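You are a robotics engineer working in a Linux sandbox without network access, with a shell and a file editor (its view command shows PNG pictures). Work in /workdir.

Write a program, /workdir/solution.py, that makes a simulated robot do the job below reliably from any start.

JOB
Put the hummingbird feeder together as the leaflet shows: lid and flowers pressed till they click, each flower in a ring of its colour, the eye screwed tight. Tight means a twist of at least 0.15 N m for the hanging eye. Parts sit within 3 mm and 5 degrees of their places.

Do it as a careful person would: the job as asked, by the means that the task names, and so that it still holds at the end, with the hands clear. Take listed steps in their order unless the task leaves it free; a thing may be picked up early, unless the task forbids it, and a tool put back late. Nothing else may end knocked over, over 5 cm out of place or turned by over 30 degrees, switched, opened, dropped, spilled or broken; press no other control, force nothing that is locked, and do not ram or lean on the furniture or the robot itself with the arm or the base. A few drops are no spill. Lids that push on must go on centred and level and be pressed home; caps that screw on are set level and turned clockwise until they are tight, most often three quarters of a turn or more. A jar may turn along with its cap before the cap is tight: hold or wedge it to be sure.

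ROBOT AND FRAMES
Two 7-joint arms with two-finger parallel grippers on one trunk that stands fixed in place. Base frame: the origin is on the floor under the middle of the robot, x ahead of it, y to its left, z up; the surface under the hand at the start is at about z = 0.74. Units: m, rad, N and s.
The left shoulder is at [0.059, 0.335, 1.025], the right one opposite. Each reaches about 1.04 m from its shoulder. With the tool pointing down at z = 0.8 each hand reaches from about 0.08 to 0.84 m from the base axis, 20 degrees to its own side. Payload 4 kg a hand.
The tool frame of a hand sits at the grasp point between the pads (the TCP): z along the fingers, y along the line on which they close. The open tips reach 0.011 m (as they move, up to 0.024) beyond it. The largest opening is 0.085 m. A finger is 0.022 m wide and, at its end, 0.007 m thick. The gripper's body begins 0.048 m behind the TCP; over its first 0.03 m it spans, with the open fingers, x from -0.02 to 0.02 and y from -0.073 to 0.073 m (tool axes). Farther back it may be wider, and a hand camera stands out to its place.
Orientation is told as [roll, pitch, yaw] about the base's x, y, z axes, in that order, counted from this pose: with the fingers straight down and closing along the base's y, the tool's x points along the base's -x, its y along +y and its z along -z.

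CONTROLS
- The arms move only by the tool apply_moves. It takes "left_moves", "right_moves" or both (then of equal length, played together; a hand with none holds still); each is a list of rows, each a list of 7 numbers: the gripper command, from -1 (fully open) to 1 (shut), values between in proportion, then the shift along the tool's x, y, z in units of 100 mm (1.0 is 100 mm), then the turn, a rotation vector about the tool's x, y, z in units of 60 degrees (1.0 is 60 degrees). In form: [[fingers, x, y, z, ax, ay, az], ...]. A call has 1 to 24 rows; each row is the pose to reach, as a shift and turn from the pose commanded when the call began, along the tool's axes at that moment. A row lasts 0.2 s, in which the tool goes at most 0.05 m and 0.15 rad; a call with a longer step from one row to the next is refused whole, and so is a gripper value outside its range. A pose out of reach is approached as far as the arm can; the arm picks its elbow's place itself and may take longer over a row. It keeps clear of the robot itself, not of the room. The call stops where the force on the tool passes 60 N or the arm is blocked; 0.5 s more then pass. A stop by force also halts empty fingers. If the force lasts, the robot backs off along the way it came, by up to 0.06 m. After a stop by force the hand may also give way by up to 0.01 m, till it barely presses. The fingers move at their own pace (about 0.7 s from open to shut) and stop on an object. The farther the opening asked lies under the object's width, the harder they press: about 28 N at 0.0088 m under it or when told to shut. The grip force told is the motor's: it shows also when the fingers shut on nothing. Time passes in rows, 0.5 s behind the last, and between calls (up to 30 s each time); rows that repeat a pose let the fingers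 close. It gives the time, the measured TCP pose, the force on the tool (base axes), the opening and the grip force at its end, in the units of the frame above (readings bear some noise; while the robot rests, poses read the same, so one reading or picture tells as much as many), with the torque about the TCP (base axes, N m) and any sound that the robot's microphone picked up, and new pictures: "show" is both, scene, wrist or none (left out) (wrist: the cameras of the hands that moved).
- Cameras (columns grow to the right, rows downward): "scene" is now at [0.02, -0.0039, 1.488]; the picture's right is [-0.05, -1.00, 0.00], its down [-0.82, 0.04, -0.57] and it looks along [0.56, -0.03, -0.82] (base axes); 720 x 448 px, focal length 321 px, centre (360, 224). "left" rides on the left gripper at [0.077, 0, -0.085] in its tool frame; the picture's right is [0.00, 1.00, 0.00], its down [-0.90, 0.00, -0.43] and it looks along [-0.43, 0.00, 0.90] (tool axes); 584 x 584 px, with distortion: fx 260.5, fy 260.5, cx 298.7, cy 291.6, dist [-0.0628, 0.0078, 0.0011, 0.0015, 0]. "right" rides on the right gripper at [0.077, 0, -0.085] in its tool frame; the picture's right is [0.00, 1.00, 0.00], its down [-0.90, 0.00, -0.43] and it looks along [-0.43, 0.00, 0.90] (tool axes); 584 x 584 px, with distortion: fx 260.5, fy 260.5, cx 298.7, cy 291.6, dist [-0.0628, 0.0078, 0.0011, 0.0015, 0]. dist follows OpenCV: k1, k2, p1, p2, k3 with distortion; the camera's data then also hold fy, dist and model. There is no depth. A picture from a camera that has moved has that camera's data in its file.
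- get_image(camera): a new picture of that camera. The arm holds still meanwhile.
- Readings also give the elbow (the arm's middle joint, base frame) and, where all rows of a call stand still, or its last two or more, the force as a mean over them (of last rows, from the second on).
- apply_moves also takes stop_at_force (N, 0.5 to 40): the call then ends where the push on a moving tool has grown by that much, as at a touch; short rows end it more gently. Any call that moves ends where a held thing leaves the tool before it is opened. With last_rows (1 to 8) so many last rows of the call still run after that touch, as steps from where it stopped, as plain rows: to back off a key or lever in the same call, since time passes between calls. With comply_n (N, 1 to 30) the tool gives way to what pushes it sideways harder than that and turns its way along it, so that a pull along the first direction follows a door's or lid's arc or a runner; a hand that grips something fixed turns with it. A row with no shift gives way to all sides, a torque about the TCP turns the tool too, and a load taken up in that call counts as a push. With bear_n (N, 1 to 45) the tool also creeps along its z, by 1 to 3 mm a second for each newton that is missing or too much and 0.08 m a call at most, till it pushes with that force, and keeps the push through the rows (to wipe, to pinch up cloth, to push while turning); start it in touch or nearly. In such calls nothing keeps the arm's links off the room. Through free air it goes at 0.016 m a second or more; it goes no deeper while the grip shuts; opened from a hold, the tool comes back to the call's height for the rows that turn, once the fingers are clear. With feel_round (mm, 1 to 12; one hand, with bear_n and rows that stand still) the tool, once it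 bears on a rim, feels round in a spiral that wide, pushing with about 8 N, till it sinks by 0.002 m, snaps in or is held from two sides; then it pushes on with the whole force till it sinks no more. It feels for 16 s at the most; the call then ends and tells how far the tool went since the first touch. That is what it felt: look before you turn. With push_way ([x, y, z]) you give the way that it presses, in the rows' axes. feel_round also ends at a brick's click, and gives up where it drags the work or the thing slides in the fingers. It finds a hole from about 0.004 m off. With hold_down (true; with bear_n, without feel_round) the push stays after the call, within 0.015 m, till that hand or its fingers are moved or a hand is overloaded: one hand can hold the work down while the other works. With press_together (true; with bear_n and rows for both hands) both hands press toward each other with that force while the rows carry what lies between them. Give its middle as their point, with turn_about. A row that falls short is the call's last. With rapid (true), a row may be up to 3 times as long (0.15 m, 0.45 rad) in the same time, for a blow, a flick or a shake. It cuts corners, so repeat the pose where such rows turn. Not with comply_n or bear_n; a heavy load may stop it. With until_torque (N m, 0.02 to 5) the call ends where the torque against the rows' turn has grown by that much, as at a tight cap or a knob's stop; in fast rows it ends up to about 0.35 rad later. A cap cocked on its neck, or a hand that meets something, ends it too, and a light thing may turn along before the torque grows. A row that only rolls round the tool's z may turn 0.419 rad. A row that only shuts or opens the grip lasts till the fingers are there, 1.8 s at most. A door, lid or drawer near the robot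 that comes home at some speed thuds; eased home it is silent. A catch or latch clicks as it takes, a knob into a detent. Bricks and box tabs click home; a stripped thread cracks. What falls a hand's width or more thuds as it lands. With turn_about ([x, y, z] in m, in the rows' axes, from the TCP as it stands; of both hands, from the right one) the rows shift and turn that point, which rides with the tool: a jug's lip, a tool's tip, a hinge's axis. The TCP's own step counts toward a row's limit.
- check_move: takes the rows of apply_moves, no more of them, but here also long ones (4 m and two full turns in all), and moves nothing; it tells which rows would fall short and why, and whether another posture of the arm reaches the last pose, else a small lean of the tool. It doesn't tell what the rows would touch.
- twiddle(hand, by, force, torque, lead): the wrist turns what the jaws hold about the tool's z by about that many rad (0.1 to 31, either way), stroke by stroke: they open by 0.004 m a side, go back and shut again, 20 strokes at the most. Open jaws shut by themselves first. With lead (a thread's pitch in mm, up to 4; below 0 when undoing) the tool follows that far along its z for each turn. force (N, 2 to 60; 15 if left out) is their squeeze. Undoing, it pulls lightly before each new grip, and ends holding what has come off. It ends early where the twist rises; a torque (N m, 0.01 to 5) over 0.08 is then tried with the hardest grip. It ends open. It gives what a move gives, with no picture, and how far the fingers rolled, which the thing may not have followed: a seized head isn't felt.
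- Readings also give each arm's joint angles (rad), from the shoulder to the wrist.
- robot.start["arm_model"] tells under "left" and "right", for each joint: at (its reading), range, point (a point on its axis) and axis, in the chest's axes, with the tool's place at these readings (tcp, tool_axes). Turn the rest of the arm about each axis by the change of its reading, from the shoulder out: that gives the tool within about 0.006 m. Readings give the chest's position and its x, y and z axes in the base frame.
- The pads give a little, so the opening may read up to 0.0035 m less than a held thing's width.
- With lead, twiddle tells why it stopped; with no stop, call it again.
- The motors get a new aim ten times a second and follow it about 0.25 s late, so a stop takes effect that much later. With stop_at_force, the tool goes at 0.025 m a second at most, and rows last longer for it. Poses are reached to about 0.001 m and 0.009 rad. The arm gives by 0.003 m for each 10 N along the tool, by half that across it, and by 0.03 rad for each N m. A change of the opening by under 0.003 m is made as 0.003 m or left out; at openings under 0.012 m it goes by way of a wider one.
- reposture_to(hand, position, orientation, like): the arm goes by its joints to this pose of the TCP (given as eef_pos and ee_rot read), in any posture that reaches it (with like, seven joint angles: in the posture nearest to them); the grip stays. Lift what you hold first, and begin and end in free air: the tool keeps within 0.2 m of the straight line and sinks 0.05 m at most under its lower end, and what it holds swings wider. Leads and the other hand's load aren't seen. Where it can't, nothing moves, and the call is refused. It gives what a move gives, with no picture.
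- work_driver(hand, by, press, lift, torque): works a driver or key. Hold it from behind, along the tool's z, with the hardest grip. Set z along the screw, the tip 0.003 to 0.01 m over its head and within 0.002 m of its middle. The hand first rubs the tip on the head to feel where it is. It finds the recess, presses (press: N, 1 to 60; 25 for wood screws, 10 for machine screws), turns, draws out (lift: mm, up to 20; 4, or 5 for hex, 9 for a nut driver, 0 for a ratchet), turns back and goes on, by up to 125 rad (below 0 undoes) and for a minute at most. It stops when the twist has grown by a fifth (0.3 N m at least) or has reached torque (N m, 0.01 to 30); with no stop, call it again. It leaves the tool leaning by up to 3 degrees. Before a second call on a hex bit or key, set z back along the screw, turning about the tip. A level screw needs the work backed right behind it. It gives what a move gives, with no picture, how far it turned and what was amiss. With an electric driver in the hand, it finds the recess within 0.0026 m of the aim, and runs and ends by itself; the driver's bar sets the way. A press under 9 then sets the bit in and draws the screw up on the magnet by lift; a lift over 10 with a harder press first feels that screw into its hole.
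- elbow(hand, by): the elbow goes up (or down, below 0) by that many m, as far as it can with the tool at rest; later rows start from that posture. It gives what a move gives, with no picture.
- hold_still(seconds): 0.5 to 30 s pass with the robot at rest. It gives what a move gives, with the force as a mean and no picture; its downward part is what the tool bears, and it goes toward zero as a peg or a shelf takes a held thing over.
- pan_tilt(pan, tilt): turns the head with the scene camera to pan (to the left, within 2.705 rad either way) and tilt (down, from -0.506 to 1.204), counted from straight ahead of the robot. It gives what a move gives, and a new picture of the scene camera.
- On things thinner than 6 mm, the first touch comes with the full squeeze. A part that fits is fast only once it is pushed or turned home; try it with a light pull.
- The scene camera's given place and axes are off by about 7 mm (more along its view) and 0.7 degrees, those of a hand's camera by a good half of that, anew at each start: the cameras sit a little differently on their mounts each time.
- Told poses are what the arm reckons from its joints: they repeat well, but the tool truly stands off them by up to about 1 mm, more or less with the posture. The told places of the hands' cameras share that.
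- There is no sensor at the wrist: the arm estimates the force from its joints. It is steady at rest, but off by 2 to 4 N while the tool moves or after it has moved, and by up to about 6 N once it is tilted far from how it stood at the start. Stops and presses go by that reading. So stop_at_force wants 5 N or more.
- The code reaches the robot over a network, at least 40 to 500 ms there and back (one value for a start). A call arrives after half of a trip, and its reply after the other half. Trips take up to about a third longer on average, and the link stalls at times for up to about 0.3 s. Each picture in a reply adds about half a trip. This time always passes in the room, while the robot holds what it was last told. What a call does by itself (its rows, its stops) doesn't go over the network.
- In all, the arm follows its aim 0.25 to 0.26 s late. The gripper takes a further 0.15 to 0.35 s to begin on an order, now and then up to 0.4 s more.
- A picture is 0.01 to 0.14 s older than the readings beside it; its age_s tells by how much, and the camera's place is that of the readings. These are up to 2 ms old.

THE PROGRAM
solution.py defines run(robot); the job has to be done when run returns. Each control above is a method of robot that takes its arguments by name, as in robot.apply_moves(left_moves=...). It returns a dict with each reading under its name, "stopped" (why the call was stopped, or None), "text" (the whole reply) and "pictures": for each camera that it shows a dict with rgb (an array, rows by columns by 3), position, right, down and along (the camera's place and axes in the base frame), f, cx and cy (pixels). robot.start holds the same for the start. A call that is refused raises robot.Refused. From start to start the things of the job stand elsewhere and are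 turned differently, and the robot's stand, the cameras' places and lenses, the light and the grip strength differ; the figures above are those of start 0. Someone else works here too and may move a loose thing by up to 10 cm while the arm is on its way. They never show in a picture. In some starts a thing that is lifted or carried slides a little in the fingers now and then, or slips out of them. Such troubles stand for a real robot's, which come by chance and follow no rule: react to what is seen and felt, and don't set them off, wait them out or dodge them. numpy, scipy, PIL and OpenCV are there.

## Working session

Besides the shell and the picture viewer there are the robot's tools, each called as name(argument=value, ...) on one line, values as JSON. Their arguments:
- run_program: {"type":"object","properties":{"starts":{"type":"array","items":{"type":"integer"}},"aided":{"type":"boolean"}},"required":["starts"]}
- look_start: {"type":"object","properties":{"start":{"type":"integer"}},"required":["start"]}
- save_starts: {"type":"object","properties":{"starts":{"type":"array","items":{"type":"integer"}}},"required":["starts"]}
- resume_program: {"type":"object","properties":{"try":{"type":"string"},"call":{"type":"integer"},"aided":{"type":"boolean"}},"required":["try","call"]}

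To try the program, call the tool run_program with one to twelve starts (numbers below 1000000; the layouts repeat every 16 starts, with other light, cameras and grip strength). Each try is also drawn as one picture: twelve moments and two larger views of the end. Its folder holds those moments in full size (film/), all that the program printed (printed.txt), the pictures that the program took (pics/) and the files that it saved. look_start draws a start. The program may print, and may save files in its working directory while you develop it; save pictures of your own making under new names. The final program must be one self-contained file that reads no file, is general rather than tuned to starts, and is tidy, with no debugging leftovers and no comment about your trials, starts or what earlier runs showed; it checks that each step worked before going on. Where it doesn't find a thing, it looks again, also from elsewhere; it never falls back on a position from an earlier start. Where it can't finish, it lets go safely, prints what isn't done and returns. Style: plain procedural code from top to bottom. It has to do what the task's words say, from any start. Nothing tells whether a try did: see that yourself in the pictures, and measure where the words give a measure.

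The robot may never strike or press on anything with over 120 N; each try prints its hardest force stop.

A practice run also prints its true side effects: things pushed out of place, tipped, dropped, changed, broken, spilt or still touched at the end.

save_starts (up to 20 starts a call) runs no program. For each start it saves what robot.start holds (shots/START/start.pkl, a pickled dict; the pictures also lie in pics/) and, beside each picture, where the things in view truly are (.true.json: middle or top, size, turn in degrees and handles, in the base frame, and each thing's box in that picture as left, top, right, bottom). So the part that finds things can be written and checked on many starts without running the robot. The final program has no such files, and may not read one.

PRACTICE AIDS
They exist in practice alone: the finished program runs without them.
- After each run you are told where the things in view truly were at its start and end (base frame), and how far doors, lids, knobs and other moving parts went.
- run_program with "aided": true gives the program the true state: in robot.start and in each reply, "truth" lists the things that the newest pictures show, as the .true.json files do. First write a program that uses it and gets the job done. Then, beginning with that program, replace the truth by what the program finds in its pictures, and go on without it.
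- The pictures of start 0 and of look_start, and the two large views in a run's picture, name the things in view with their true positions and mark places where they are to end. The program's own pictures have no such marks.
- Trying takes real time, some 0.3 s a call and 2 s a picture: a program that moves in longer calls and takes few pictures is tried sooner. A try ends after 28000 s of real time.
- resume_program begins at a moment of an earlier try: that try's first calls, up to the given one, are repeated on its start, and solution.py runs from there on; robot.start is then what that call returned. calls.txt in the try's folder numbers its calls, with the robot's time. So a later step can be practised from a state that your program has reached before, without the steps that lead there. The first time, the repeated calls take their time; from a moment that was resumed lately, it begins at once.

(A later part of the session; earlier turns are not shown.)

```bash
cd /workdir && cat src/45_measuring.py src/50_finding.py
```

```text
# ---------------------------------------------------------------- measuring

def misses(pose, sightings):
    """By how many pixels a part in that pose misses its sightings, each a (view, point on the part, pixel)."""
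    return np.array([project(view, apply(pose, point)) - pixel for view, point, pixel in sightings])


def adjusted(pose, sightings, leeway):
    """The pose that best explains the sightings, given how far it may shift along and turn about x, y and z."""
    def errors(shares):
        return np.append(misses(nudged(pose, shares * leeway), sightings), 0.3 * shares)

    return nudged(pose, least_squares(errors, np.zeros(6), loss="soft_l1", f_scale=0.5).x * leeway)


def sighting(view, pose, mark, offset=(0, 0, 0), search=0.005):
    """A round mark of a part that is roughly in that pose, and how clearly it shows."""
    height, inner, outer = mark
    point = offset + height * UP
    centre, clarity = round_centre(view, apply(pose, point), inner, outer, search)
    return (view, point, project(view, centre)), clarity


def rough_lid(view, level):
    """The pose of a level lid at that height, up to a sixth of a turn, from the pattern of its rings or flowers."""
    pitch = 0.002
    maps = tones(view, np.append(view.pose[:2, 3], level + RING[0]), 140, pitch)
    red, seen = maps["red"], maps["seen"]
    ports = np.minimum(ring_mean(seen - red, seen, 2, 4.5), ring_mean(red, seen, 8, 10))
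    best, pose = 0, None
    for turn in np.arange(0, SIXTH, 0.035):
        pattern = np.zeros((61, 61), np.float32)
        columns, rows, _ = np.rint(30 + ports_of(frame(rotvec=turn * UP), 0) / pitch).astype(int).T
        pattern[rows, columns] = 1
        score = cv2.filter2D(ports, -1, pattern, borderType=cv2.BORDER_CONSTANT)
        if score.max() > best:
            best, pose = score.max(), frame(maps["points"].reshape(-1, 3)[score.argmax()] - RING[0] * UP, turn * UP)
    if best < 2:
        raise Trouble("the lid isn't in view")
    return pose


def is_covered(view, top):
    """Whether a flower's head seems to lie round that point: it is bright farther out than a ring of the lid is."""
    circles = top + np.array([0.0075, 0.011, 0.02])[:, None, None] * heading(ALL_ROUND)
    inner, edge, outer = sample(view.image, project(view, circles))[..., 1]
    return np.mean(edge > (np.percentile(inner, 80) + np.percentile(outer, 30)) / 2) > 0.5


def port_sightings(view, lid):
    """For each port that shows: the sighting of its ring, or of the dot of the flower that sits in it."""
    found = {}
    for port, offset in enumerate(ports_of(np.eye(4), 0)):
        foot = offset + (FLOWER["seat"] - PARTS["lid"].seat) * UP
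        seen, clarity = sighting(view, lid, RING, offset)
        if clarity < 0.8 and is_covered(view, apply(lid, foot + DOT[0] * UP)):
            seen, clarity = sighting(view, lid, DOT, foot)
        if clarity > 0.68:
            found[port] = seen
    return found


def measure_lid(views, level, leeway):
    """The lid's pose with its x toward a yellow ring, and for each port that shows whether a flower sits in it."""
    lid = rough_lid(views[0], level)
    for _ in range(2):
        ports = [pair for view in views for pair in port_sightings(view, lid).items()]
        if len(ports) < 3:
            raise Trouble("too few of the lid's ports are in view")
        lid = adjusted(lid, [seen for _, seen in ports], leeway)
    ports = [(port, seen) for port, seen in ports if norm(misses(lid, [seen])) < 2]
    hues, filled = ([], []), {}
    for port, (view, point, _) in ports:
        colours = sample(view.image, project(view, apply(lid, point + 0.008 * heading(ALL_ROUND)))[None])[0]
        hues[port % 2].append(np.median(colours[:, 1] - colours[:, 2]))
        filled[port] = point[2] > RING[0]
    if len(filled) < 3 or not all(hues):
        raise Trouble("too few of the lid's ports are in view")
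    first = int(np.mean(hues[1]) > np.mean(hues[0]))
    return lid @ frame(rotvec=first * SIXTH * UP), {(port - first) % 6: full for port, full in filled.items()}


def measure_feeder(*views):
    """Brings the feeder's pose up to date. Returns, for each port that shows, whether it is filled."""
    lid, filled = measure_lid(views, TABLE + PARTS["lid"].seat, np.array([0.02, 0.02, 0, 0, 0, 0.3]))
    thirds = int(np.rint(bearing_of((inv(lid) @ bot.feeder)[:3, 0]) / THIRD))
    bot.feeder = lid @ frame(rotvec=thirds * THIRD * UP)
    return {(port - 2 * thirds) % 6: full for port, full in filled.items()}


def measure_dish(view):
    place, clarity = spot_large(view, "dish")
    if clarity < 0.4:
        raise Trouble("the dish isn't in view")
    height, inner, outer = DISH_RIM
    return frame(round_centre(view, place + height * UP, inner, outer, 0.006)[0] - height * UP)


def measure_round(views, kind, pose, leeway):
    """The pose of an upright part from the round edges on its top; None if they don't show in every view."""
    seen, clarities = zip(*(sighting(view, pose, PARTS[kind].mark, search=0.008) for view in views))
    pose = adjusted(pose, seen, leeway)
    return pose if min(clarities) > 0.5 and np.abs(misses(pose, seen)).max() < 2.5 else None


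def spokes(view, perch):
    """The bearing of one of the three spokes of the perch, and how clearly two of them show: 0.8 at best.
    They can be as light as what lies behind them, so hue counts for more than brightness."""
    angles = np.radians(np.arange(0, 360, 0.5))
    along = np.linspace(0.034, 0.088, 19)[:, None, None] * heading(angles) + perch[:3, 3] + 0.003 * UP
    strips = np.array([sample(view.image, project(view, along + side * heading(angles + np.pi / 2)))
                       for side in (-0.005, -0.0012, 0, 0.0012, 0.005)])
    colours = strips[..., :3] @ np.array([[1 / 3, 2.5, 0], [1 / 3, -2.5, 2.5], [1 / 3, 0, -2.5]])
    left, right = colours[1:4].mean(axis=0) - colours[[0, 4]]
    ridge = np.sqrt(np.clip(np.sum(left * right, axis=2), 0, 0.64)) * (strips[..., 3].min(axis=0) > 0.99)
    score = np.median(np.percentile(ridge, 35, axis=0).reshape(3, -1), axis=0)
    near = score.argmax() + np.arange(-8, 9)
    weights = np.maximum(score[near % len(score)] - score.max() / 2, 1e-9)
    return np.radians(0.5) * np.average(near, weights=weights), score.max()


def measure_perch(views, place):
    """The pose of the perch near the place, with its x along a spoke; None if it doesn't show there."""
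    pose = measure_round(views, "perch", frame(place), ANY_SHIFT)
    if pose is None:
        return None
    bearing, clarity = spokes(views[0], pose)
    return pose @ frame(rotvec=bearing * UP) if clarity > 0.3 else None


def shows_spacer(views, seat):
    """Whether the spacer is in its seat: what shows round the rod there is then far less red than the lid."""
    circles = np.array([apply(bot.feeder, 0.07 * heading(ALL_ROUND) + RING[0] * UP),
                        apply(seat, 0.007 * heading(ALL_ROUND) + 0.0175 * UP)])
    lid, tube = np.mean([np.median(sample(view.image, project(view, circles))[..., 0], axis=1) for view in views], 0)
    return lid - tube > 1.25


def silhouette(view, points, kind, pose):
    """The part in that pose as the view would show it, drawn on a level grid of points."""
    canvas = np.zeros(points.shape[:2], np.float32)
    corner, pitch = points[0, 0], points[0, 1, 0] - points[0, 0, 0]
    for piece in SHAPES[kind]:
        pixels = (on_level(view, apply(pose, piece), corner[2]) - corner)[:, :2] / pitch
        cv2.fillConvexPoly(canvas, cv2.convexHull(np.rint(pixels * 16).astype(np.int32)), 1.0, shift=4)
    return canvas


def likeness(evidence, kind, pose, search=0):
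    """How well the part's silhouettes match the evidence of the views, at shifts of up to so many pixels."""
    size = 0.012 + np.ptp(np.vstack(SHAPES[kind]), axis=0).max() * 0.6
    total = 0
    for view, points, shown in evidence:
        corner, pitch = points[0, 0], points[0, 1, 0] - points[0, 0, 0]
        half = int(size / pitch)
        middle = (on_level(view, middle_of(kind, pose), corner[2]) - corner)[:2] / pitch
        column, row = np.clip(np.rint(middle), half + search, len(points) - half - search - 1).astype(int)
        drawn = silhouette(view, points[row - half:row + half + 1, column - half:column + half + 1], kind, pose)
        half += search
        total += cv2.matchTemplate(shown[row - half:row + half + 1, column - half:column + half + 1], drawn,
                                   cv2.TM_CCOEFF_NORMED)
    return total / len(evidence)


def evidence_of(views, kind, place, pitch):
    """For each view: a level grid round the place, and how much each point of it looks like the part."""
    maps = [tones(view, place, int(0.095 / pitch), pitch) for view in views]
    return [(view, tone["points"], np.float32(tone[PARTS[kind].tone] + (tone["seen"] - tone["table"]) / 2))
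            for view, tone in zip(views, maps)]


def refined(evidence, kind, pose, leeway):
    """The pose nearby whose silhouettes match best, and how well: 1 at best."""
    steps = np.diag(leeway)[np.flatnonzero(leeway)]
    best = minimize(lambda shares: -likeness(evidence, kind, nudged(pose, shares @ steps)).max(), np.zeros(len(steps)),
                    method="Nelder-Mead", options={"initial_simplex": np.eye(len(steps) + 1, len(steps)),
                                                   "xatol": 0.05, "fatol": 0.002, "maxfev": 150})
    return nudged(pose, best.x @ steps), -best.fun


def match_small(views, kind, place):
    """How a small part near the place rests, if it is of that kind: its pose and how well that matches.
    A part that stands upright has to show the round mark on its top."""
    pitch, search = 0.001, 24
    rough = evidence_of(views, kind, np.append(place[:2], TABLE + 0.016), pitch)
    fine = evidence_of(views, kind, np.append(place[:2], TABLE + 0.016), pitch / 2)
    fits = []
    for tilt in PARTS[kind].rests:
        round_only = tilt % 180 == 0 and kind != "eye"
        starts = []
        for turn, level in product([0] if round_only else ALL_ROUND, TABLE + np.array([0, 0.012, 0.024, 0.036])):
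            pose = resting(kind, np.append(place[:2], level), np.radians(tilt), turn)
            score = likeness(rough, kind, pose, search)
            row, column = np.unravel_index(score.argmax(), score.shape)
            starts.append((score.max(), shifted(pose, pitch * np.array([column - search, row - search, 0]))))
        leeway = np.array([0.002, 0.002, 0.004, 0, 0, 0 if round_only else 0.12])
        pose, score = refined(fine, kind, max(starts, key=lambda start: start[0])[1], leeway)
        if tilt == 0 and PARTS[kind].mark:
            marked = measure_round(views, kind, pose, ANY_SHIFT)
            if marked is not None and marked[2, 3] > TABLE - 0.0035:
                pose, score = marked, likeness(fine, kind, marked).max() + 0.08
            else:
                score -= 0.08
        above = points_of(kind, pose)[:, 2].min() - TABLE
        if above < 0.003 and (tilt > 0 or not PARTS[kind].mark):
            pose, score = refined(fine, kind, shifted(pose, -above * UP), leeway * [1, 1, 0, 1, 1, 1])
        fits.append((pose, score - 0.03 * (above > 0.007)))
    return max(fits, key=lambda fit: fit[1])


def match_eye(views):
    """The pose of the eye if it stands on the rod, else None. Its sides mirror the moat, so only its top counts."""
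    seat = frame(np.append(bot.feeder[:2, 3], TABLE + PARTS["eye"].seat))
    evidence = evidence_of(views, "eye", middle_of("eye", seat), 0.0005)
    pose = max((seat @ frame(rotvec=turn * UP) for turn in ALL_ROUND[:12]),
               key=lambda pose: likeness(evidence, "eye's top", pose).max())
    pose, score = refined(evidence, "eye's top", pose, np.array([0.001, 0.001, 0.003, 0, 0, 0.15]))
    return pose if score > 0.45 else None


# ---------------------------------------------------------------- finding the parts

def calibrate(hand, lid):
    """Works out how the hand's camera truly sits on its mount, from pictures of the lid taken from all round."""
    middle, views, sightings, first = lid[:3, 3], [], [], None
    for turn, lean, higher, back, left in ((-1.4, 0.68, 0, 0.1, 0), (-1.4, 0.1, 0, -0.04, 0), (-0.5, 0.3, 0.13, 0, 0.1),
                                           (0, 0.68, 0, 0, 0), (0, 0.68, 0, 0.1, -0.1), (0.5, 0.3, 0.13, 0.1, 0),
                                           (1.4, 0.1, 0, -0.04, 0), (1.4, 0.68, 0, 0.1, 0)):
        ways = [(6 * abs(off), [camera_over(middle, LOOKING_Z + higher,
                                            tool_pose(middle, outward(hand, middle) + turn + off, lean), back, left)])
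                for off in np.arange(-1.2, 1.3, 0.3)]
        if min(effort(hand, *poses) for _, poses in ways) < 8:
            travel_easiest(hand, ways)
            set_opening(hand, FULL_OPENING)
            views.append(look(hand))
            own = rough_lid(views[-1], middle[2])
            first = own if first is None else first
            own = own @ frame(rotvec=np.rint(bearing_of((inv(own) @ first)[:3, 0]) / SIXTH) * SIXTH * UP)
            sightings += port_sightings(views[-1], own).values()
    if len(sightings) < 20:
        raise Trouble(f"the {hand} camera saw too little of the lid")
    leeway = np.array([0.02, 0.02, 0.001, 0.005, 0.005, 0.1] + 3 * [0.005] + 3 * [0.006])

    def errors(shares):
        change = shares * leeway
        for view in views:
            view.pose = view.told @ frame(change[6:9], change[9:])
        return np.append(misses(nudged(first, change[:6]), sightings), 0.5 * shares)

    shares = least_squares(errors, np.zeros(12), loss="soft_l1", f_scale=0.7).x
    if np.percentile(np.abs(errors(shares)), 90) > 1.3:
        raise Trouble(f"the lid didn't lie still for the {hand} camera")
    bot.mount[hand] = frame(*(shares * leeway)[6:].reshape(2, 3))
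    bot.calibrated.append(hand)


def to_do():
    return list((Counter(STEPS) - Counter(kind for kind, _ in bot.fitted)).elements())


def loose(kind, pose, doubt=0.0):
    """A part that isn't fitted yet. The doubt is how far from above it the camera was that placed it."""
    return SimpleNamespace(kind=kind, pose=pose, doubt=doubt)


def known(kind):
    return [thing for thing in bot.things if thing.kind == kind]


def forget(*things):
    bot.things = [other for other in bot.things if all(other is not thing for thing in things)]


def family(kind):
    return "bright" if kind in FLOWERS + ("eye",) else kind


def is_spurious(view, kind, place):
    """Whether a small thing that seems to be there is in truth a piece of the feeder or of a large part.
    What lies on the feeder is only believed from straight above it."""
    on_lid = frame(on_level(view, place, LID_TOP + 0.005))
    if bot.fitted and apart(on_lid, bot.feeder) < 0.085:
        ports = ports_of(bot.feeder, 0)[list(bot.ports)]
        return (apart(view.pose, bot.feeder) > 0.03 or apart(on_lid, bot.feeder) < 0.022
                or any(apart(on_lid, frame(port)) < 0.008 for port in ports))
    return any(apart(thing.pose, frame(place)) < LARGE[thing.kind][3] + 0.008
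               for thing in bot.things if thing.kind in LARGE and (thing.kind != "perch" or kind == "spacer"))


def note(view):
    """Adds the small parts that the picture shows to those known. The view from most nearly above counts."""
    for kind, place in spot_small(view):
        if kind in to_do() and not is_spurious(view, kind, place):
            seen = loose(kind, resting(kind, np.append(place[:2], TABLE)), apart(view.pose, frame(place)))
            twins = [thing for thing in bot.things if family(thing.kind) == family(kind)
                     and norm((middle_of(thing.kind, thing.pose) - place)[:2]) < 0.024]
            if all(seen.doubt < twin.doubt for twin in twins):
                forget(*twins)
                bot.things.append(seen)


def survey(wide=False):
    """Looks over the table from above, and notes afresh where the feeder and the loose parts are."""
    spots = [(0.42, -0.2), (0.64, -0.2), (0.64, 0.1), (0.64, 0.36), (0.42, 0.36), (0.42, 0.1)]
    if wide:
        spots = [(0.28, -0.1), (0.36, -0.4), (0.66, -0.42), (0.53, -0.1), (0.72, -0.1),
                 (0.72, 0.22), (0.66, 0.48), (0.36, 0.48), (0.53, 0.22), (0.28, 0.22)]
    views = []
    for spot in spots:
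        point = np.append(spot, TABLE)
        hand = nearer_hand(point)
        ways = [(abs(turn), [camera_over(point, TABLE + 0.36, tool_pose(point, turn, 0.35))]) for turn in (0, -1, 1)]
        travel_easiest(hand, ways)
        set_opening(hand, FULL_OPENING)
        views.append(look(hand))
    bot.things = []
    for kind in LARGE:
        (place, clarity), view = max(((spot_large(view, kind), view) for view in views), key=lambda seen: seen[0][1])
        if clarity > 0.3 and (kind in to_do() or not bot.fitted):
            bot.things.append(loose(kind, frame(place)))
        if clarity > 0.3 and kind == "lid" and not known("dish"):
            place = on_level(view, place + RING[0] * UP, LID_TOP)
            if apart(frame(place), bot.feeder) > 0.02:
                bot.feeder = shifted(bot.feeder, (place - bot.feeder[:3, 3]) * [1, 1, 0])
    for view in views:
        note(view)
    bot.surveyed = True


def close_views(point):
    """Two close pictures of the point: from straight above, and at a slant."""
    hand = nearer_hand(point) if nearer_hand(point) in bot.calibrated else bot.calibrated[0]
    ways = []
    for turn, lean, slant in product(np.arange(-1.2, 1.3, 0.4), (0.45, FULL_LEAN),
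                                     ((0.14, 0), (0.06, 0.13), (0.06, -0.13))):
        pose = tool_pose(point, outward(hand, point) + turn, lean)
        ways.append((abs(turn) + lean + 5 * abs(slant[1]),
                     [camera_over(point, LOOKING_Z, pose, *slant), camera_over(point, LOOKING_Z, pose)]))
    _, above = travel_easiest(hand, ways)
    set_opening(hand, FULL_OPENING)
    view = look(hand)
    go(hand, above)
    return look(hand), view


def examine_large(views, thing):
    """The pose of the dish, lid or perch; None if it isn't under the camera, and then its place is corrected."""
    place, clarity = spot_large(views[0], thing.kind)
    if clarity < 0.3:
        raise Trouble(f"the {thing.kind} isn't where it was")
    thing.pose = frame(place)
    if apart(thing.pose, views[0].pose) > 0.025:
        return None
    if thing.kind == "dish":
        return measure_dish(views[0])
    if thing.kind == "lid":
        return measure_lid(views, TABLE, ANY_POSE)[0]
    return measure_perch(views, place)


def is_built_in(kind, pose):
    """Whether a small part in that pose would be inside the feeder, and so can't be a loose one."""
    middle = frame(middle_of(kind, pose))
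    sunk = apart(middle, bot.feeder) < 0.07 and points_of(kind, pose)[:, 2].min() < LID_TOP - 0.006
    return bool(bot.fitted) and (sunk or any(apart(middle, bot.feeder @ other) < 0.014 for _, other in bot.fitted))


def examine_small(views, thing):
    """The pose of a small part, whose kind may be corrected; None if no loose part is there."""
    kinds = [kind for kind in dict.fromkeys(to_do()) if family(kind) == family(thing.kind)]
    fits = [(*match_small(views, kind, middle_of(thing.kind, thing.pose)), kind) for kind in kinds]
    pose, score, kind = max(fits, key=lambda fit: fit[1])
    if score < 0.72 or is_built_in(kind, pose):
        return None
    if kind in FLOWERS:
        head = tones(views[0], apply(pose, 0.016 * UP), 45, 0.001)
        kind = flower_of(np.median(head["hue"][39:52, 39:52]))
        if hole_area(head, 45, 45) >= BORE:
            return None
    thing.kind = kind
    return pose


def examine(thing):
    """Measures a loose part from close by. Returns whether it is there."""
    for _ in range(3):
        views = close_views(middle_of(thing.kind, thing.pose))
        pose = (examine_large if thing.kind in LARGE else examine_small)(views, thing)
        if pose is not None or thing.kind not in LARGE:
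            break
    if pose is None:
        forget(thing)
    else:
        above = points_of(thing.kind, pose)[:, 2].min() - TABLE
        amid_table = tones(views[0], middle_of(thing.kind, pose), 45, 0.001)["table"][20:71, 20:71].mean() > 0.35
        on_table = abs(above) < (0.008 if amid_table else 0.0025)
        thing.pose, thing.doubt = shifted(pose, -above * on_table * UP), 0
    note(views[0])
    return pose is not None


def find(kind):
    """A loose part of that kind, measured from close by. Where none is known, the table is searched again."""
    def drawback(thing):
        missed = sum(apart(thing.pose, pose) < 0.025 for pose in bot.missed)
        return apart(thing.pose, bot.feeder) + 0.2 * missed + (thing.kind != kind)

    tried = []
    for search in ("known", "near", "wide"):
        if search != "known":
            survey(wide=search == "wide")
        while True:
            likely = [thing for thing in bot.things
                      if (thing.kind == kind or search == "wide" and family(thing.kind) == family(kind))
                      and all(apart(thing.pose, pose) > 0.02 for pose in tried)
                      and norm(thing.pose[:2, 3] - shoulder(nearer_hand(thing.pose[:3, 3]))[:2]) < 0.88]
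            if not likely:
                break
            thing = min(likely, key=drawback)
            tried.append(thing.pose)
            if examine(thing) and thing.kind == kind:
                return thing
    raise Trouble(f"no {kind} is to be seen")


def look_at_feeder():
    """Measures the feeder from close by and notes what its ports hold. Returns the pictures."""
    for _ in range(3):
        views = close_views(bot.feeder[:3, 3])
        bot.ports = measure_feeder(views[0])
        if apart(views[0].pose, bot.feeder) < 0.02:
            bot.fitted = [(kind, pose) for kind, pose in bot.fitted
                          if kind not in FLOWERS or bot.ports.get(port_at(pose), True)]
            note(views[0])
            return views
    raise Trouble("the feeder doesn't stay put")


def find_on_feeder(kind):
    """The pose of a part of that kind that shows in or near its seat but isn't counted as fitted; else None."""
    views = look_at_feeder()
    seat = frame(np.append(bot.feeder[:2, 3], TABLE + PARTS[kind].seat))
    if kind in FLOWERS:
        counted = [port_at(pose) for fitted, pose in bot.fitted if fitted == kind]
        ports = [port for port, full in bot.ports.items() if full and FLOWERS[port % 2] == kind and port not in counted]
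        return frame(ports_of(seat @ frame(rotvec=rotvec_of(bot.feeder)), 0)[ports[0]]) if ports else None
    if kind == "lid":
        return bot.feeder if measure_lid(views, seat[2, 3], ANY_POSE)[0][2, 3] > seat[2, 3] - 0.01 else None
    if kind == "spacer":
        return seat if shows_spacer(views, seat) else None
    if kind == "eye":
        return match_eye(views)
    pose = measure_perch(views, seat[:3, 3]) if kind == "perch" else measure_round(views, kind, seat, ANY_SHIFT)
    return pose if pose is not None and apart(pose, seat) < 0.005 and pose[2, 3] > seat[2, 3] - 0.008 else None
```

```bash
cd /workdir && cat src/60_planning.py src/70_handling.py
```

```text
# ---------------------------------------------------------------- planning

def grip_pose(kind, bearing, lean):
    """The tool's pose in the part's own frame, for taking it by its upper end."""
    part = PARTS[kind]
    inset = 0.009 * np.sin(lean)
    pose = tool_pose(np.zeros(3), bearing, lean)
    on_axis = apply(pose, [-inset, 0, finger_reach(part.width)])
    return shifted(pose, (part.corner + (0.011 - inset) * np.sin(lean)) * UP - on_axis)


def tips_on(point, bearing, lean, opening):
    """The tool's pose with the lowest edge of the finger tips at the point."""
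    tool = tool_pose(np.zeros(3), bearing, lean)
    return shifted(tool, point - apply(tool, [-0.011 * np.sign(lean), 0, finger_reach(opening)]))


def foot_grips(thing, height, width):
    """Poses of the tool in the part's own frame for taking it by its lower end, each with an extra cost."""
    point, axis = apply(thing.pose, height * UP), thing.pose[:3, 2]
    lowest = points_of(thing.kind, thing.pose)[:, 2].min()
    for bearing, lean, roll in product(ALL_ROUND if axis[2] < -0.9 else [bearing_of(-axis)],
                                       (0, 0.3, -0.3), (0, 0.25, -0.25)):
        tool = tool_pose(np.zeros(3), bearing, lean)
        tool = frame(rotvec=roll * heading(bearing)) @ tool
        tool = shifted(tool, point - apply(tool, (finger_reach(width) - 0.007) * UP))
        short = max(lowest + 0.0025 - hand_points(tool, width + GAPE)[:, 2].min(), 0)
        yield 3 * abs(lean) + 8 * abs(roll), inv(thing.pose) @ shifted(tool, short * UP)


def seats_of(kind):
    """The poses in which a part of that kind would sit right, at any turn that it may have."""
    places = [bot.feeder[:3, 3]]
    if kind in FLOWERS:
        places = [place for port, place in enumerate(ports_of(bot.feeder, 0))
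                  if FLOWERS[port % 2] == kind and not bot.ports.get(port)]
    turns = bearing_of(bot.feeder[:3, 0]) + (SIXTH / 2 + THIRD * np.arange(3) if kind == "perch" else ALL_ROUND)
    return [frame(np.append(place[:2], TABLE + PARTS[kind].seat), turn * UP) for place, turn in product(places, turns)]


def obstacles(but=None):
    """Points on the loose parts, on the feeder as far as it is built, and on the bounds of the work area."""
    points = [points_of(thing.kind, thing.pose) for thing in bot.things if thing is not but]
    points.append(points_of("dish", shifted(bot.feeder, -PARTS["lid"].seat * UP)))
    points += [points_of(kind, bot.feeder @ pose) for kind, pose in bot.fitted]
    return np.vstack(points + bot.bounds)


def work_area():
    """Points on a fence round the parts: what stands beyond them and to their sides isn't known."""
    places = np.array([thing.pose[:2, 3] for thing in bot.things])
    (far, left), right = places.max(axis=0), places[:, 1].min()
    return np.array([[(far + 0.03 + 0.55 * height, left - step, TABLE + height),
                      (far - step / 2, left + 0.09, TABLE + height),
                      (far - step / 2, right - 0.12, TABLE + height)]
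                     for height, step in product(np.arange(0.02, 0.16, 0.012), np.arange(0, 1, 0.012))]).reshape(-1, 3)


def way_to(kind, tool):
    """The poses that the tool passes through to put a part in its seat; for the eye, a stroke of the wrist too."""
    turns = (0, np.pi / 2, np.pi) if kind == "eye" else (0,)
    return [shifted(tool, max(0.92 - tool[2, 3], 0) * UP)] + [tool @ frame(rotvec=turn * UP) for turn in turns]


def strain(hand, way, opening, *groups, floor=TABLE):
    """The cost of coming straight down to a pose: hard postures count, and near misses of the groups of points."""
    cost, pose = effort(hand, *way), way[1]
    if not np.isfinite(cost) or hand_points(pose, opening)[:, 2].min() < floor + 0.0005:
        return np.inf
    cost += 4 * max(0.05 - SIDE[hand] * pose[1, 3], 0) + abs(pose[2, 0]) * (1 - np.cos(bearing_of(pose[:3, 0])))
    for points in groups:
        gap = min(clearance(shifted(pose, height * UP), opening, points) for height in (0, 0.02, 0.04, 0.07))
        cost += 25 * max(1 - gap / 0.008, 0) ** 2
    return cost


def best_seat(hand, kind, grip):
    """The least cost of putting a part that is held so into a seat, and that seat."""
    around = obstacles()
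    return min(((strain(hand, way_to(kind, seat @ grip), PARTS[kind].width + RELEASE, around), seat)
                for seat in seats_of(kind)), key=lambda option: option[0], default=(np.inf, None))


def seat_costs(kind):
    """For each hand and lean of the grip, the cost of seating the part. The cost has a limit, since a part that
    can't be seated as it is held can be put down nearer and taken again."""
    return {(hand, lean): min(best_seat(hand, kind, grip_pose(kind, PARTS[kind].bearings[0], lean))[0], 40)
            + 2 * (FULL_LEAN - lean)
            for hand, lean in product(bot.calibrated, (0,) if kind == "eye" else (FULL_LEAN, 0.35, 0))}


def plan_pick(thing, onward, stays=False):
    """The hand, grip and width for picking the part up, and whether it must then be passed to the other hand.
    A part that stays is in its seat already, and is only taken to be turned."""
    kind, part = thing.kind, PARTS[thing.kind]
    rests = getattr(part, "rests", {0: None})
    by_foot = rests[min(rests, key=lambda tilt: abs(np.radians(tilt) - tilt_of(thing.pose)))]
    if by_foot:
        width = by_foot[1]
        options = [(extra + min(cost for (taker, _), cost in onward.items() if taker != hand), hand, grip)
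                   for hand in HANDS for extra, grip in foot_grips(thing, *by_foot)]
    else:
        width = part.width
        grips = [(cost, hand, grip_pose(kind, bearing, lean))
                 for (hand, lean), cost in onward.items() for bearing in part.bearings]
        options = [(cost + 10 * abs((thing.pose @ grip)[2, 1]), hand, grip) for cost, hand, grip in grips]
    around, itself = obstacles(but=thing), points_of(kind, thing.pose)
    costs = [cost + strain(hand, way_to(kind if stays else None, thing.pose @ grip), width + GAPE, around, itself,
                           floor=itself[:, 2].min()) for cost, hand, grip in options]
    if not np.isfinite(min(costs)):
        raise Trouble(f"the {kind} is out of reach")
    _, hand, grip = options[np.argmin(costs)]
    return hand, grip, width, bool(by_foot)


def drawn_back(tool):
    return tool @ frame([0, 0, -0.09])


def effort_aloft(hand, tool):
    """The cost of a pose in the air between the arms, reached along the tool's own axis."""
    if hand_points(drawn_back(tool), 0.04)[:, 2].min() < ROD_TOP + 0.03:
        return np.inf
    return effort(hand, drawn_back(tool), tool)


def plan_pass(giver, onward):
    """Where in the air the part is passed on, and the grip with which the other hand takes it."""
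    taker, held = OTHER[giver], bot.held[giver]
    part = PARTS[held.kind]
    offers = []
    for x, swing, slope, spin in product((0.45, 0.55), (0, -0.5, 0.5), (0.6, 0.9, 1.2, 1.5), ALL_ROUND[::2]):
        tipped = frame(rotvec=(-SIDE[taker] * slope, 0, 0))
        offer = frame([x, 0, TRAVEL_Z], swing * UP) @ tipped @ frame(rotvec=spin * UP)
        offers.append((effort_aloft(giver, offer @ inv(held.pose)), offer))
    giver_points = hand_points(inv(held.pose), width_of(giver))
    grips = []
    for (hand, lean), bearing in product(onward, part.bearings):
        if hand == taker:
            grip = grip_pose(held.kind, bearing, lean)
            gap = clearance(grip, part.width + GAPE, giver_points)
            crossed = abs((held.pose @ grip)[1, 1])
            grips.append((onward[hand, lean] + 25 * max(1 - gap / 0.008, 0) ** 2 + 5 * crossed, grip))
    offers = [(cost + 4 * (straight_way(giver, drawn_back(offer @ inv(held.pose))) is None), offer)
              for cost, offer in sorted(offers, key=lambda offer: offer[0])[:60]]
    options = [(cost + extra + effort_aloft(taker, offer @ grip), offer, grip)
               for cost, offer in offers for extra, grip in sorted(grips, key=lambda grip: grip[0])[:6]]
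    cost, offer, grip = min(options, key=lambda option: option[0])
    if not np.isfinite(cost):
        raise Trouble(f"the {held.kind} can't be passed to the {taker} hand")
    return offer, grip


# ---------------------------------------------------------------- handling

def descend(hand, tool, force=7, beyond=0.0):
    """Goes down gently to the pose, or so far beyond it, and stops at a touch. Returns how far above the pose the
    tool then is. A brush from the side also stops the tool, so it goes on for as long as it gets any farther."""
    while True:
        before = pose_of(hand)[2, 3]
        stopped = move(hand, shifted(tool, -beyond * UP), step=0.005, stop_at_force=force)
        above = pose_of(hand)[2, 3] - tool[2, 3]
        if not stopped or above < 0.002 or before - pose_of(hand)[2, 3] < 0.001:
            return above


def shut_on(hand, kind, pose, width, tilt=0.0):
    """Shuts the fingers on a part that has that pose in the tool's frame, and checks that they have it."""
    set_opening(hand, 0)
    if abs(width_of(hand) - width + 0.001) > 0.004:
        set_opening(hand, width + GAPE)
        raise Trouble(f"the {hand} hand didn't get the {kind}")
    bot.held[hand] = SimpleNamespace(kind=kind, pose=pose, width=width, tilt=tilt)


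def let_go(hand):
    bot.held[hand] = None
    set_opening(hand, width_of(hand) + RELEASE)


def look_again(hand, thing):
    """A last look at a part from just above, since it may have been moved."""
    views, leeway = [look(hand)], np.array([0.003, 0.003, 0, 0, 0, 0])
    if thing.kind in LARGE:
        pose = measure_round(views, thing.kind, thing.pose, 3 * leeway)
    else:
        evidence = evidence_of(views, thing.kind, middle_of(thing.kind, thing.pose), 0.0005)
        pose, score = refined(evidence, thing.kind, thing.pose, leeway)
        pose = pose if score > 0.6 else None
    if pose is None or apart(pose, thing.pose) > 0.006:
        raise Trouble(f"the {thing.kind} is no longer where it was")
    thing.pose = pose


def take_hold(hand, thing, grip, width, tilt=0.0):
    bot.missed.append(thing.pose)
    travel(hand, *way_to(None, thing.pose @ grip))
    set_opening(hand, width + GAPE)
    go(hand, shifted(thing.pose @ grip, 0.06 * UP))
    look_again(hand, thing)
    tool = thing.pose @ grip
    go(hand, shifted(tool, 0.04 * UP), tolerance=0.0006)
    above = descend(hand, tool)
    if above > 0.003:
        bot.bounds.append(apply(pose_of(hand), box_points(hand_boxes(width + GAPE)[[0, 3]], 2).reshape(-1, 3)))
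        raise Trouble(f"the {hand} hand met something beside the {thing.kind}")
    shut_on(hand, thing.kind, inv(shifted(tool, above * UP)) @ thing.pose, width, tilt)
    bot.missed.pop()
    forget(thing)


def pass_on(giver, offer, grip):
    """The other hand takes the part over in the air."""
    taker, held = OTHER[giver], bot.held[giver]
    offering, taking = offer @ inv(held.pose), offer @ grip
    travel(giver, drawn_back(offering), offering)
    travel(taker, drawn_back(taking), taking, alone=False)
    set_opening(taker, PARTS[held.kind].width + GAPE + 0.004)
    go(giver, offering, tolerance=0.0007)
    try:
        go(taker, shifted(taking, 0.035 * offer[:3, 2]), tolerance=0.0007)
        go(taker, taking, step=0.005, stop_at_force=8)
        shut_on(taker, held.kind, inv(grip), PARTS[held.kind].width)
        let_go(giver)
    finally:
        empty = giver if bot.held[taker] else taker
        move(empty, drawn_back(pose_of(empty)))
        park(empty)


def fetch(thing):
    """Takes a part by its upper end. Returns the hand that has it."""
    onward = seat_costs(thing.kind)
    hand, grip, width, by_foot = plan_pick(thing, onward)
    take_hold(hand, thing, grip, width, tilt_of(thing.pose) * by_foot)
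    go(hand, shifted(pose_of(hand), 0.03 * UP), step=0.01)
    rise(hand)
    if by_foot:
        pass_on(hand, *plan_pass(hand, onward))
        return OTHER[hand]
    return hand


def measure_hold(hand, view):
    """Corrects where the held part sits in the fingers, and for the perch also how it is turned."""
    held, tool = bot.held[hand], pose_of(hand)
    pose, mark = tool @ held.pose, PARTS[held.kind].mark
    if mark:
        expected = apply(pose, mark[0] * UP)
        centre, clarity = round_centre(unmasked(view), expected, *mark[1:], 0.007)
        if clarity > 0.45:
            pose = shifted(pose, centre - expected)
    if held.kind == "perch":
        bearing, clarity = spokes(unmasked(view), pose)
        if clarity > 0.3:
            pose = pose @ frame(rotvec=wrapped(bearing - bearing_of(pose[:3, 0]), THIRD) * UP)
    held.pose = inv(tool) @ pose


def nearest_seat(kind, pose):
    return min(seats_of(kind), key=lambda seat: apart(seat, pose) + 0.01 * norm(rotvec_of(inv(seat) @ pose)))


def aim_at_seat(hand):
    """Carries the held part to the feeder, and measures both from there. Returns the tool's pose for the seat."""
    held = bot.held[hand]
    for _ in range(3):
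        cost, seat = best_seat(hand, held.kind, inv(held.pose))
        if not np.isfinite(cost):
            raise Trouble(f"the {hand} hand can't reach a free seat for the {held.kind}")
        way = way_to(held.kind, seat @ inv(held.pose))
        height = apply(way[0], CAMERA_IN_TOOL)[2]
        aside = max((0.23 if held.kind == "lid" else 0.11) - 0.25 * (FULL_LEAN - np.arcsin(way[0][2, 0])), 0)
        looks = {turn: camera_over(bot.feeder[:3, 3], height, way[0], *(aside * heading(turn))[:2])
                 for turn in (0.0, -0.6, 0.6, -1.2, 1.2)}
        travel_easiest(hand, [(abs(turn), [pose] + way) for turn, pose in looks.items()])
        view = look(hand)
        measure_hold(hand, view)
        if held.kind == "lid":
            dish = shifted(measure_dish(view), PARTS["lid"].seat * UP)
            bot.feeder = dish if apart(dish, bot.feeder) > 0.005 else bot.feeder
        else:
            bot.ports.update({port: True for port, full in measure_feeder(view).items() if full})
        if seats_of(held.kind) and apart(nearest_seat(held.kind, seat), seat) < 0.015:
            return nearest_seat(held.kind, seat) @ inv(held.pose)
    raise Trouble("the feeder doesn't stay put")


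def lower(hand, tool):
    """Lowers the held part over the rod or into its port until it touches. Returns how far above its seat it is."""
    part = PARTS[bot.held[hand].kind]
    entry = shifted(tool, (part.entry + 0.007) * UP)
    go(hand, shifted(tool, (ROD_TOP + 0.02 - TABLE - part.seat) * UP))
    if descend(hand, entry) < 0.002:
        go(hand, entry, tolerance=0.0003)
    return descend(hand, tool, beyond=0.008)


def feel_for_hole(hand, tool):
    """Feels round until the held part slips on. Returns the tool's pose for the seat, as corrected by that."""
    rest(hand, 4, bear_n=8, feel_round=4, push_way=(-pose_of(hand)[2, :3]).tolist())
    bot.aim[hand] = pose_of(hand)
    return shifted(tool, (pose_of(hand) - tool)[:3, 3] * [1, 1, 0])


def put_in_seat(hand):
    """Seats the held part, presses it home if it is to click, and lets go. Returns whether it is surely home."""
    kind = bot.held[hand].kind
    part = PARTS[kind]
    for _ in range(3):
        tool = aim_at_seat(hand)
        bot.sounds = ""
        above = lower(hand, tool)
        if -0.004 < above - part.entry < 0.01:
            tool = feel_for_hole(hand, tool)
            above = descend(hand, tool, beyond=0.008)
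        if -0.006 < above < part.entry - 0.004:
            for force in (part.click, 1.6 * part.click):
                if part.click and "snap" not in bot.sounds:
                    above = descend(hand, shifted(tool, -0.006 * UP), force, beyond=0.008) - 0.006
            let_go(hand)
            rise(hand)
            return "snap" in bot.sounds if part.click else above < 0.0025
        rise(hand)
    raise Trouble(f"the {kind} doesn't go into its seat")


def press_home(kind, seat):
    """Presses on a part in its seat with the finger tips, astride the rod. Returns whether it ends at its height."""
    part = PARTS[kind]
    opening, around = 0.0 if kind in FLOWERS else part.width - 0.007, obstacles()
    top = np.append(seat[:2, 3], TABLE + part.seat + np.vstack(SHAPES[kind])[:, 2].max())
    options = [(hand, way_to(None, tips_on(top, bearing, 0 if kind in FLOWERS else 0.35, opening)))
               for hand, bearing in product(bot.calibrated, ALL_ROUND)]
    hand, way = min(options, key=lambda option: strain(*option, opening, around))
    travel(hand, *way)
    set_opening(hand, opening)
    go(hand, shifted(way[1], (ROD_TOP + 0.01 - top[2]) * UP), tolerance=0.0005)
    above = descend(hand, way[1], beyond=0.008)
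    if part.click and -0.006 < above < 0.01:
        above = descend(hand, shifted(way[1], -0.008 * UP), 1.6 * part.click, beyond=0.008) - 0.008
    rise(hand)
    return abs(above) < 0.003


def put_down(hand):
    """Sets the held part down on a free spot of the table, where both hands can reach it if there is room."""
    held, around = bot.held[hand], obstacles()
    radius = norm(np.vstack(SHAPES[held.kind]), axis=1).max()
    spots = [np.array([x, y, TABLE]) for x, y in product(np.arange(0.32, 0.61, 0.04), np.arange(-0.28, 0.4, 0.04))]
    spots.sort(key=lambda spot: 10 * max(radius + 0.04 - norm((around - spot)[:, :2], axis=1).min(), 0)
               + norm(spot[:2] - [0.45, 0]))
    for spot in spots:
        poses = [resting(held.kind, spot, held.tilt, turn) for turn in ALL_ROUND]
        ways = [way_to(None, pose @ inv(held.pose)) for pose in poses]
        costs = [strain(hand, way, width_of(hand) + RELEASE, around) for way in ways]
        if min(costs) < 15:
            way = travel_easiest(hand, list(zip(costs, ways)))
            descend(hand, way[1], 6, beyond=0.005)
            let_go(hand)
            return rise(hand)
    raise Trouble(f"there is no room to put the {held.kind} down")
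```

```bash
cd /workdir && cat src/80_steps.py; cat driver.py; cat ed.py; cat res.sh
```

```text
# ---------------------------------------------------------------- the eye

def hold_feeder(hand):
    """Presses the feeder onto the table with shut fingers, which come in from the side onto a flower's head."""
    ways = []
    for top, turn in product(ports_of(bot.feeder, 0.0235), (0, -0.3, 0.3)):
        tool = tips_on(top, bearing_of(top - bot.feeder[:3, 3]) + turn, -0.9, 0)
        above = shifted(tool, 0.018 * UP)
        ways.append((5 * abs(turn), [above @ frame([0, 0, -0.13]), above, tool]))
    set_opening(hand, 0)
    _, above, tool = travel_easiest(hand, ways, alone=False)
    go(hand, above, tolerance=0.001)
    if abs(descend(hand, tool, beyond=0.008)) > 0.005:
        raise Trouble("the fingers didn't land on a flower")
    rest(hand, 6, bear_n=22, hold_down=True, push_way=(-tool[2, :3]).tolist())


def release_feeder(hand):
    bot.aim[hand] = pose_of(hand)
    if pose_of(hand)[2, 3] < ROD_TOP:
        move(hand, shifted(pose_of(hand), 0.03 * UP), step=0.01)
        move(hand, pose_of(hand) @ frame([0, 0, -0.13]))
    park(hand)


def roll(hand, angle, step, lead=THREAD_PITCH, **options):
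    """Turns the tool about its own axis, clockwise from above, following the thread.
    Returns whether a rising twist stopped it."""
    turns = np.linspace(0, angle, int(abs(angle) / step) + 2)[1:]
    stopped = play(hand, [(lead * turn / (2 * np.pi) * UP, turn * UP) for turn in turns], **options)
    bot.aim[hand] = pose_of(hand)
    return "torque" in str(stopped)


def screw_down(hand):
    """Turns the eye, half a turn at a time, until the twist stops the wrist. The stop has to come a second time,
    in a slow turn with slack fingers, which starts with no twist at all."""
    start = pose_of(hand)
    for stroke in range(1, 21):
        done = 0
        while done < np.pi - 0.1:
            if roll(hand, np.pi - done, 0.25 if stroke < 11 else 0.14, until_torque=TIGHT):
                set_opening(hand, 0.011)
                if roll(hand, 0.7, 0.05, until_torque=TIGHT):
                    return
                set_opening(hand, 0)
                done = wrapped(bearing_of((inv(start) @ pose_of(hand))[:3, 0]) - np.pi / 2) + np.pi / 2
            else:
                done = np.pi
        set_opening(hand, 0.045)
        roll(hand, -np.pi, 0.4, lead=0)
        go(hand, shifted(start, -min(stroke, 12) * THREAD_PITCH / 2 * UP), tolerance=0.0006)
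        set_opening(hand, 0)
        if not 0.002 < width_of(hand) < 0.012:
            raise Trouble("the eye is no longer between the fingers")
    raise Trouble("the eye turns without getting tight")


def fit_eye(pose):
    """Sets the eye on the rod, unless it stands there in that pose already, and screws it tight."""
    if pose is None:
        hand = fetch(find("eye"))
        tool = aim_at_seat(hand)
        above = lower(hand, tool)
        if not -0.006 < above < 0.014:
            raise Trouble("the eye doesn't meet the rod")
    else:
        thing, above = loose("eye", pose), 0
        hand, grip, width, _ = plan_pick(thing, {(hand, 0): 0 for hand in HANDS}, stays=True)
        take_hold(hand, thing, grip, width)
    try:
        hold_feeder(OTHER[hand])
        if above > 0.0005:
            descend(hand, feel_for_hole(hand, tool), beyond=0.008)
        bot.held[hand] = None
        screw_down(hand)
    finally:
        if pose is not None or not bot.held[hand]:
            let_go(hand)
        release_feeder(OTHER[hand])
    rise(hand)
    pose = find_on_feeder("eye")
    if pose is None or pose[2, 3] > TABLE + PARTS["eye"].seat - 0.0025:
        raise Trouble("the eye doesn't show screwed down on the rod")
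    bot.fitted.append(("eye", inv(bot.feeder) @ pose))


# ---------------------------------------------------------------- the steps

def get_ready():
    """Checks the hands' cameras on the lid: one while it lies on the table, the other once it is on the dish."""
    if not bot.calibrated:
        if not known("lid"):
            survey(wide=True)
        if not known("lid"):
            raise Trouble("no lid is to be seen")
        lid = known("lid")[0].pose
        calibrate(nearer_hand(lid[:3, 3]), lid)
        bot.bounds.append(work_area())
    elif bot.fitted and len(bot.calibrated) == 1:
        calibrate(OTHER[bot.calibrated[0]], bot.feeder)


def settle(kind, pose, home=False):
    """Makes sure that a part which shows on the feeder sits right, and counts it as fitted if so."""
    if kind == "perch" and norm(rotvec_of(inv(nearest_seat(kind, pose)) @ pose)) > np.radians(3.5):
        return False
    if not home and not press_home(kind, pose):
        return False
    bot.fitted.append((kind, inv(bot.feeder) @ pose))
    forget(*[thing for thing in bot.things if thing.kind not in to_do()])
    return True


def fit(kind):
    """Fits the next part. After a mishap it may be on the feeder already, so that is looked at first."""
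    upset = not bot.surveyed
    if upset:
        survey()
    get_ready()
    pose = find_on_feeder(kind) if upset and not known("dish") else None
    if kind == "eye":
        return fit_eye(pose)
    if pose is not None and settle(kind, pose):
        return
    if kind == "lid" and pose is None:
        dish = find("dish")
        bot.feeder = shifted(dish.pose, PARTS["lid"].seat * UP)
        forget(dish)
    if kind in FLOWERS and pose is not None:
        bot.things.append(loose(kind, pose))
    home = put_in_seat(fetch(find(kind) if pose is None or kind in FLOWERS else loose(kind, pose)))
    pose = find_on_feeder(kind)
    if pose is None or not settle(kind, pose, home):
        raise Trouble(f"the {kind} doesn't sit right")


def recover():
    """Gets both hands empty and into free air after something went wrong."""
    bot.surveyed = False
    bot.aim = {hand: pose_of(hand) for hand in HANDS}
    for hand in HANDS:
        rise(hand)
    for hand in HANDS:
        if bot.held[hand]:
            put_down(hand)


def withdraw():
    """Ends with empty hands that are clear of the work. A part that found no better spot is set down where it is."""
    for hand in HANDS:
        if bot.held[hand]:
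            descend(hand, shifted(pose_of(hand), (TABLE - pose_of(hand)[2, 3]) * UP), 6)
            let_go(hand)
        park(hand)


def tried(action, *arguments):
    """Does the action, and tells what went wrong if something did. Returns whether it worked."""
    try:
        action(*arguments)
    except (Trouble, bot.robot.Refused) as trouble:
        print(f"Trouble: {trouble}.")
        return False
    return True


def run(robot):
    vars(bot).update(robot=robot, reply=robot.start, sounds="", held=dict.fromkeys(HANDS),
                     opening=dict.fromkeys(HANDS, FULL_OPENING), mount=dict.fromkeys(HANDS, np.eye(4)), calibrated=[],
                     surveyed=False, things=[], bounds=[], missed=[],
                     feeder=frame([0.5, 0, TABLE + PARTS["lid"].seat]), fitted=[], ports={})
    bot.aim = {hand: pose_of(hand) for hand in HANDS}
    assemble()


def assemble():
    mishaps = Counter()
    while to_do() and mishaps[len(bot.fitted)] < TRIES:
        kind = to_do()[0]
        if not any(bot.held.values()) and tried(fit, kind):
            print(f"The {kind} is in place.")
        else:
            mishaps[len(bot.fitted)] += 1
            tried(recover)
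    for _ in range(3):
        if tried(withdraw):
            break
    print("Not done: " + ", ".join(to_do()) + "." if to_do() else "The feeder is complete.")
# development driver: runs the program with logging and comparisons against the truth
import copy,traceback,os
exec(open('/workdir/dev.py').read())
exec(source())
_run=run
TRIES=globals().get('DEV_TRIES',TRIES)
G=globals()
def _truth(kind,near=None):
    for e in P.log[::-1][:3]:
        T=[t for t in e['truth'] or [] if NAMES.get(t['name'])==kind]
        if T: return min(T,key=lambda t:norm(np.array(t['centre'])-near)) if near is not None else T[0]
def _cmp(kind,pose):
    c=apply(pose,np.array([0,0,(np.vstack(SHAPES[kind])[:,2].max())/2]))
    t=_truth(kind,c); s=f"{kind} at {c.round(3)} tilt {np.degrees(tilt_of(pose)):.0f} turn {np.degrees(bearing_of(pose[:3,0])):.0f}"
    if t: s+=f" | err {((c-t['centre'])*1000).round(1)} true tilt {t['tilt']} yaw {t['yaw']}"
    return s
def _d(tool): return 'b%d l%d'%(np.degrees(bearing_of(tool[:3,0])),np.degrees(np.arcsin(tool[2,0])))
def _wrap(name,after=None,before=None,tag=None):
    f=G[name]
    def g(*a,**k):
        old=P.tag
        if tag: P.tag=tag(*a,**k)
        if before: before(*a,**k)
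        try: r=f(*a,**k)
        finally: P.tag=old
        if after:
            try: after(r,*a,**k)
            except Trouble: raise
            except Exception: traceback.print_exc()
        return r
    G[name]=g
class Done(BaseException): pass
def _state(kind):
    st={k:v for k,v in vars(bot).items() if k not in('robot','reply')}
    pickle.dump(st,open(f'state_{P.n}.pkl','wb')); print(f"== #{P.n} t={bot.reply['clock']:.0f} {kind}")
    if len(bot.fitted)>=G.get('UNTIL',99): raise Done
def _examined(r,thing): print('  examine',r,_cmp(thing.kind,thing.pose))
def _ms(r,views,kind,place): print(f'     match {kind} {r[1]:.3f} tilt {np.degrees(tilt_of(r[0])):.0f} z {points_of(kind,r[0])[:,2].min():.4f}')
def _hold(r,hand,view):
    h=bot.held[hand]; print('  held',_cmp(h.kind,pose_of(hand)@h.pose),'moved',((pose_of(hand)@h.pose-pose_of(hand)@G['_h0'])[:3,3]*1000).round(1))
def _drop(where):
    # DROPS: list of (kind, where[, dx, dy, dz]); the fingers open there once, as if the part had slipped
    def f(r,hand,*a,**k):
        for d in G.get('DROPS',[]):
            if bot.held[hand] and d[0]==bot.held[hand].kind and d[1]==where:
                G['DROPS'].remove(d)
                if len(d)>2: go(hand,nudged(pose_of(hand),np.array((list(d[2:])+[0]*6)[:6],float)))
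                print('  DROP',d,pose_of(hand)[:3,3]); h,bot.held[hand]=bot.held[hand],None
                set_opening(hand,h.width+0.006); rest(hand,3); bot.held[hand]=h; set_opening(hand,0); rest(hand,3)
                return
    return f
def _instrument():
    _wrap('fit',before=_state)
    _wrap('survey',tag=lambda **k:'survey',after=lambda r,**k:print('  survey',k or '',[(t.kind[:6],*t.pose[:2,3].round(2).tolist()) for t in bot.things]))
    _wrap('calibrate',tag=lambda *a:'calibrate',after=lambda r,h,l:print('  mount',h,(bot.mount[h][:3,3]*1000).round(1),(rotvec_of(bot.mount[h])*1000).round(1)))
    _wrap('examine',tag=lambda t:'examine '+t.kind,after=_examined)
    _wrap('match_small',after=_ms)
    _wrap('look_again',tag=lambda h,t:'again '+t.kind,after=lambda r,h,t:print('  again',_cmp(t.kind,t.pose)))
    _wrap('take_hold',before=lambda h,t,g,*a:print('  pick',h,_d(t.pose@g)),after=lambda r,h,*a:print('  width',width_of(h)))
    _wrap('aim_at_seat',tag=lambda h:'aim '+bot.held[h].kind,after=lambda r,h:print('  aim',h,_d(r),_cmp('lid',bot.feeder) if bot.fitted else _cmp('dish',shifted(bot.feeder,-.026*UP))))
    _wrap('measure_hold',before=lambda h,v:G.update(_h0=bot.held[h].pose),after=_hold)
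    _wrap('lower',after=lambda r,*a:print(f'  lower above {r*1000:.1f}'))
    _wrap('find_on_feeder',tag=lambda k:'confirm '+k,after=lambda r,k:print('  on feeder',r is not None and _cmp(k,r),''.join(str(int(bot.ports.get(p,2))) for p in range(6))))
    _wrap('press_home',tag=lambda *a:'press',after=lambda r,*a:print('  press',r))
    _wrap('pass_on',tag=lambda *a:'pass')
    _wrap('carry_to',after=lambda r,h,t:r or print('     CARRY FAILED',h,straight_way(h,t) is not None,pose_of(h)[:3,3],t[:3,3],_d(pose_of(h)),_d(t),bot.reply[h+'_joint angles']))
    _wrap('roll',before=lambda *a,**k:G.update(_rolls=G.get('_rolls',0)+(a[1]<0)),after=lambda r,h,a,*x,**k:(r or 0<a<1) and print(f'     roll {a:.2f} stroke',G['_rolls'],pose_of(h)[:3,3],bot.reply[h+'_ft_force'],bot.reply[h+'_ft_torque'],width_of(h),r))
    _wrap('rise',after=_drop('rise')); _wrap('aim_at_seat',after=_drop('aim')); _wrap('lower',after=_drop('lower')); _wrap('carry_to',after=_drop('carry'))
    if 'HOOK' in G: HOOK()
def _final():
    for e in P.log[::-1][:1]:
        T={}
        for t in e['truth'] or []:
            if t['name'] in NAMES: T.setdefault(NAMES[t['name']],[]).append(t)
        if 'lid' in T:
            l=T['lid'][0]; print('FINAL',[(k[:3],round(1000*norm(np.subtract(t['centre'],l['centre'])[:2])),round(1000*t['centre'][2]),t['tilt'],*([round(wrapped(t['yaw']-l['yaw'],120))] if k=='perch' else [])) for k in T for t in T[k]])
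def run(robot):
    global P
    P=Proxy(robot,globals().get('VERBOSE',1)); P.n=globals().get('CALL',0)
    P.extra=lambda h:dict(mount=bot.mount.get(h),held=copy.deepcopy(bot.held.get(h)),feeder=bot.feeder)
    _instrument()
    try:
        if RESUME:
            vars(bot).update(pickle.load(open(RESUME,'rb')),robot=P,reply=robot.start)
            if 'left_eef_pos' not in robot.start: bot.reply=P.hold_still(seconds=0.5)
            G.get('MAIN',assemble)()
        else: _run(P)
    except Done: pass
    finally:
        _final(); print('cpu',time.process_time(),'clock',P.last['clock'],'calls',P.n); P.save()
def sub(f,a,b):
    import glob
    f=glob.glob(f'/workdir/src/{f}*')[0] if f[0].isdigit() else f
    s=open(f).read(); assert s.count(a)==1,(f,s.count(a),a); open(f,'w').write(s.replace(a,b))
def func(f,name,new):
    import glob,re
    f=glob.glob(f'/workdir/src/{f}*')[0]
    s=open(f).read(); m=re.search(r'^def '+name+r'\(.*?(?=^def |^# -----|\Z)',s,re.S|re.M); assert m,name
    tail='\n\n\n' if m.group(0).endswith('\n\n\n') else '\n'
    open(f,'w').write(s[:m.start()]+(new.strip('\n')+tail if new.strip() else '')+s[m.end():])
#!/bin/bash
# res.sh RUN STATE CALL [extra]
if [ "$1" = none ]; then printf "RESUME=None\n$2\nexec(open('/workdir/driver.py').read())\n" > /workdir/solution.py
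else printf "RESUME='$(ls -d /workdir/runs/$1*)/state_$2.pkl'\nCALL=${3:-$2}\n$4\nexec(open('/workdir/driver.py').read())\n" > /workdir/solution.py; fi
cat /workdir/solution.py
```

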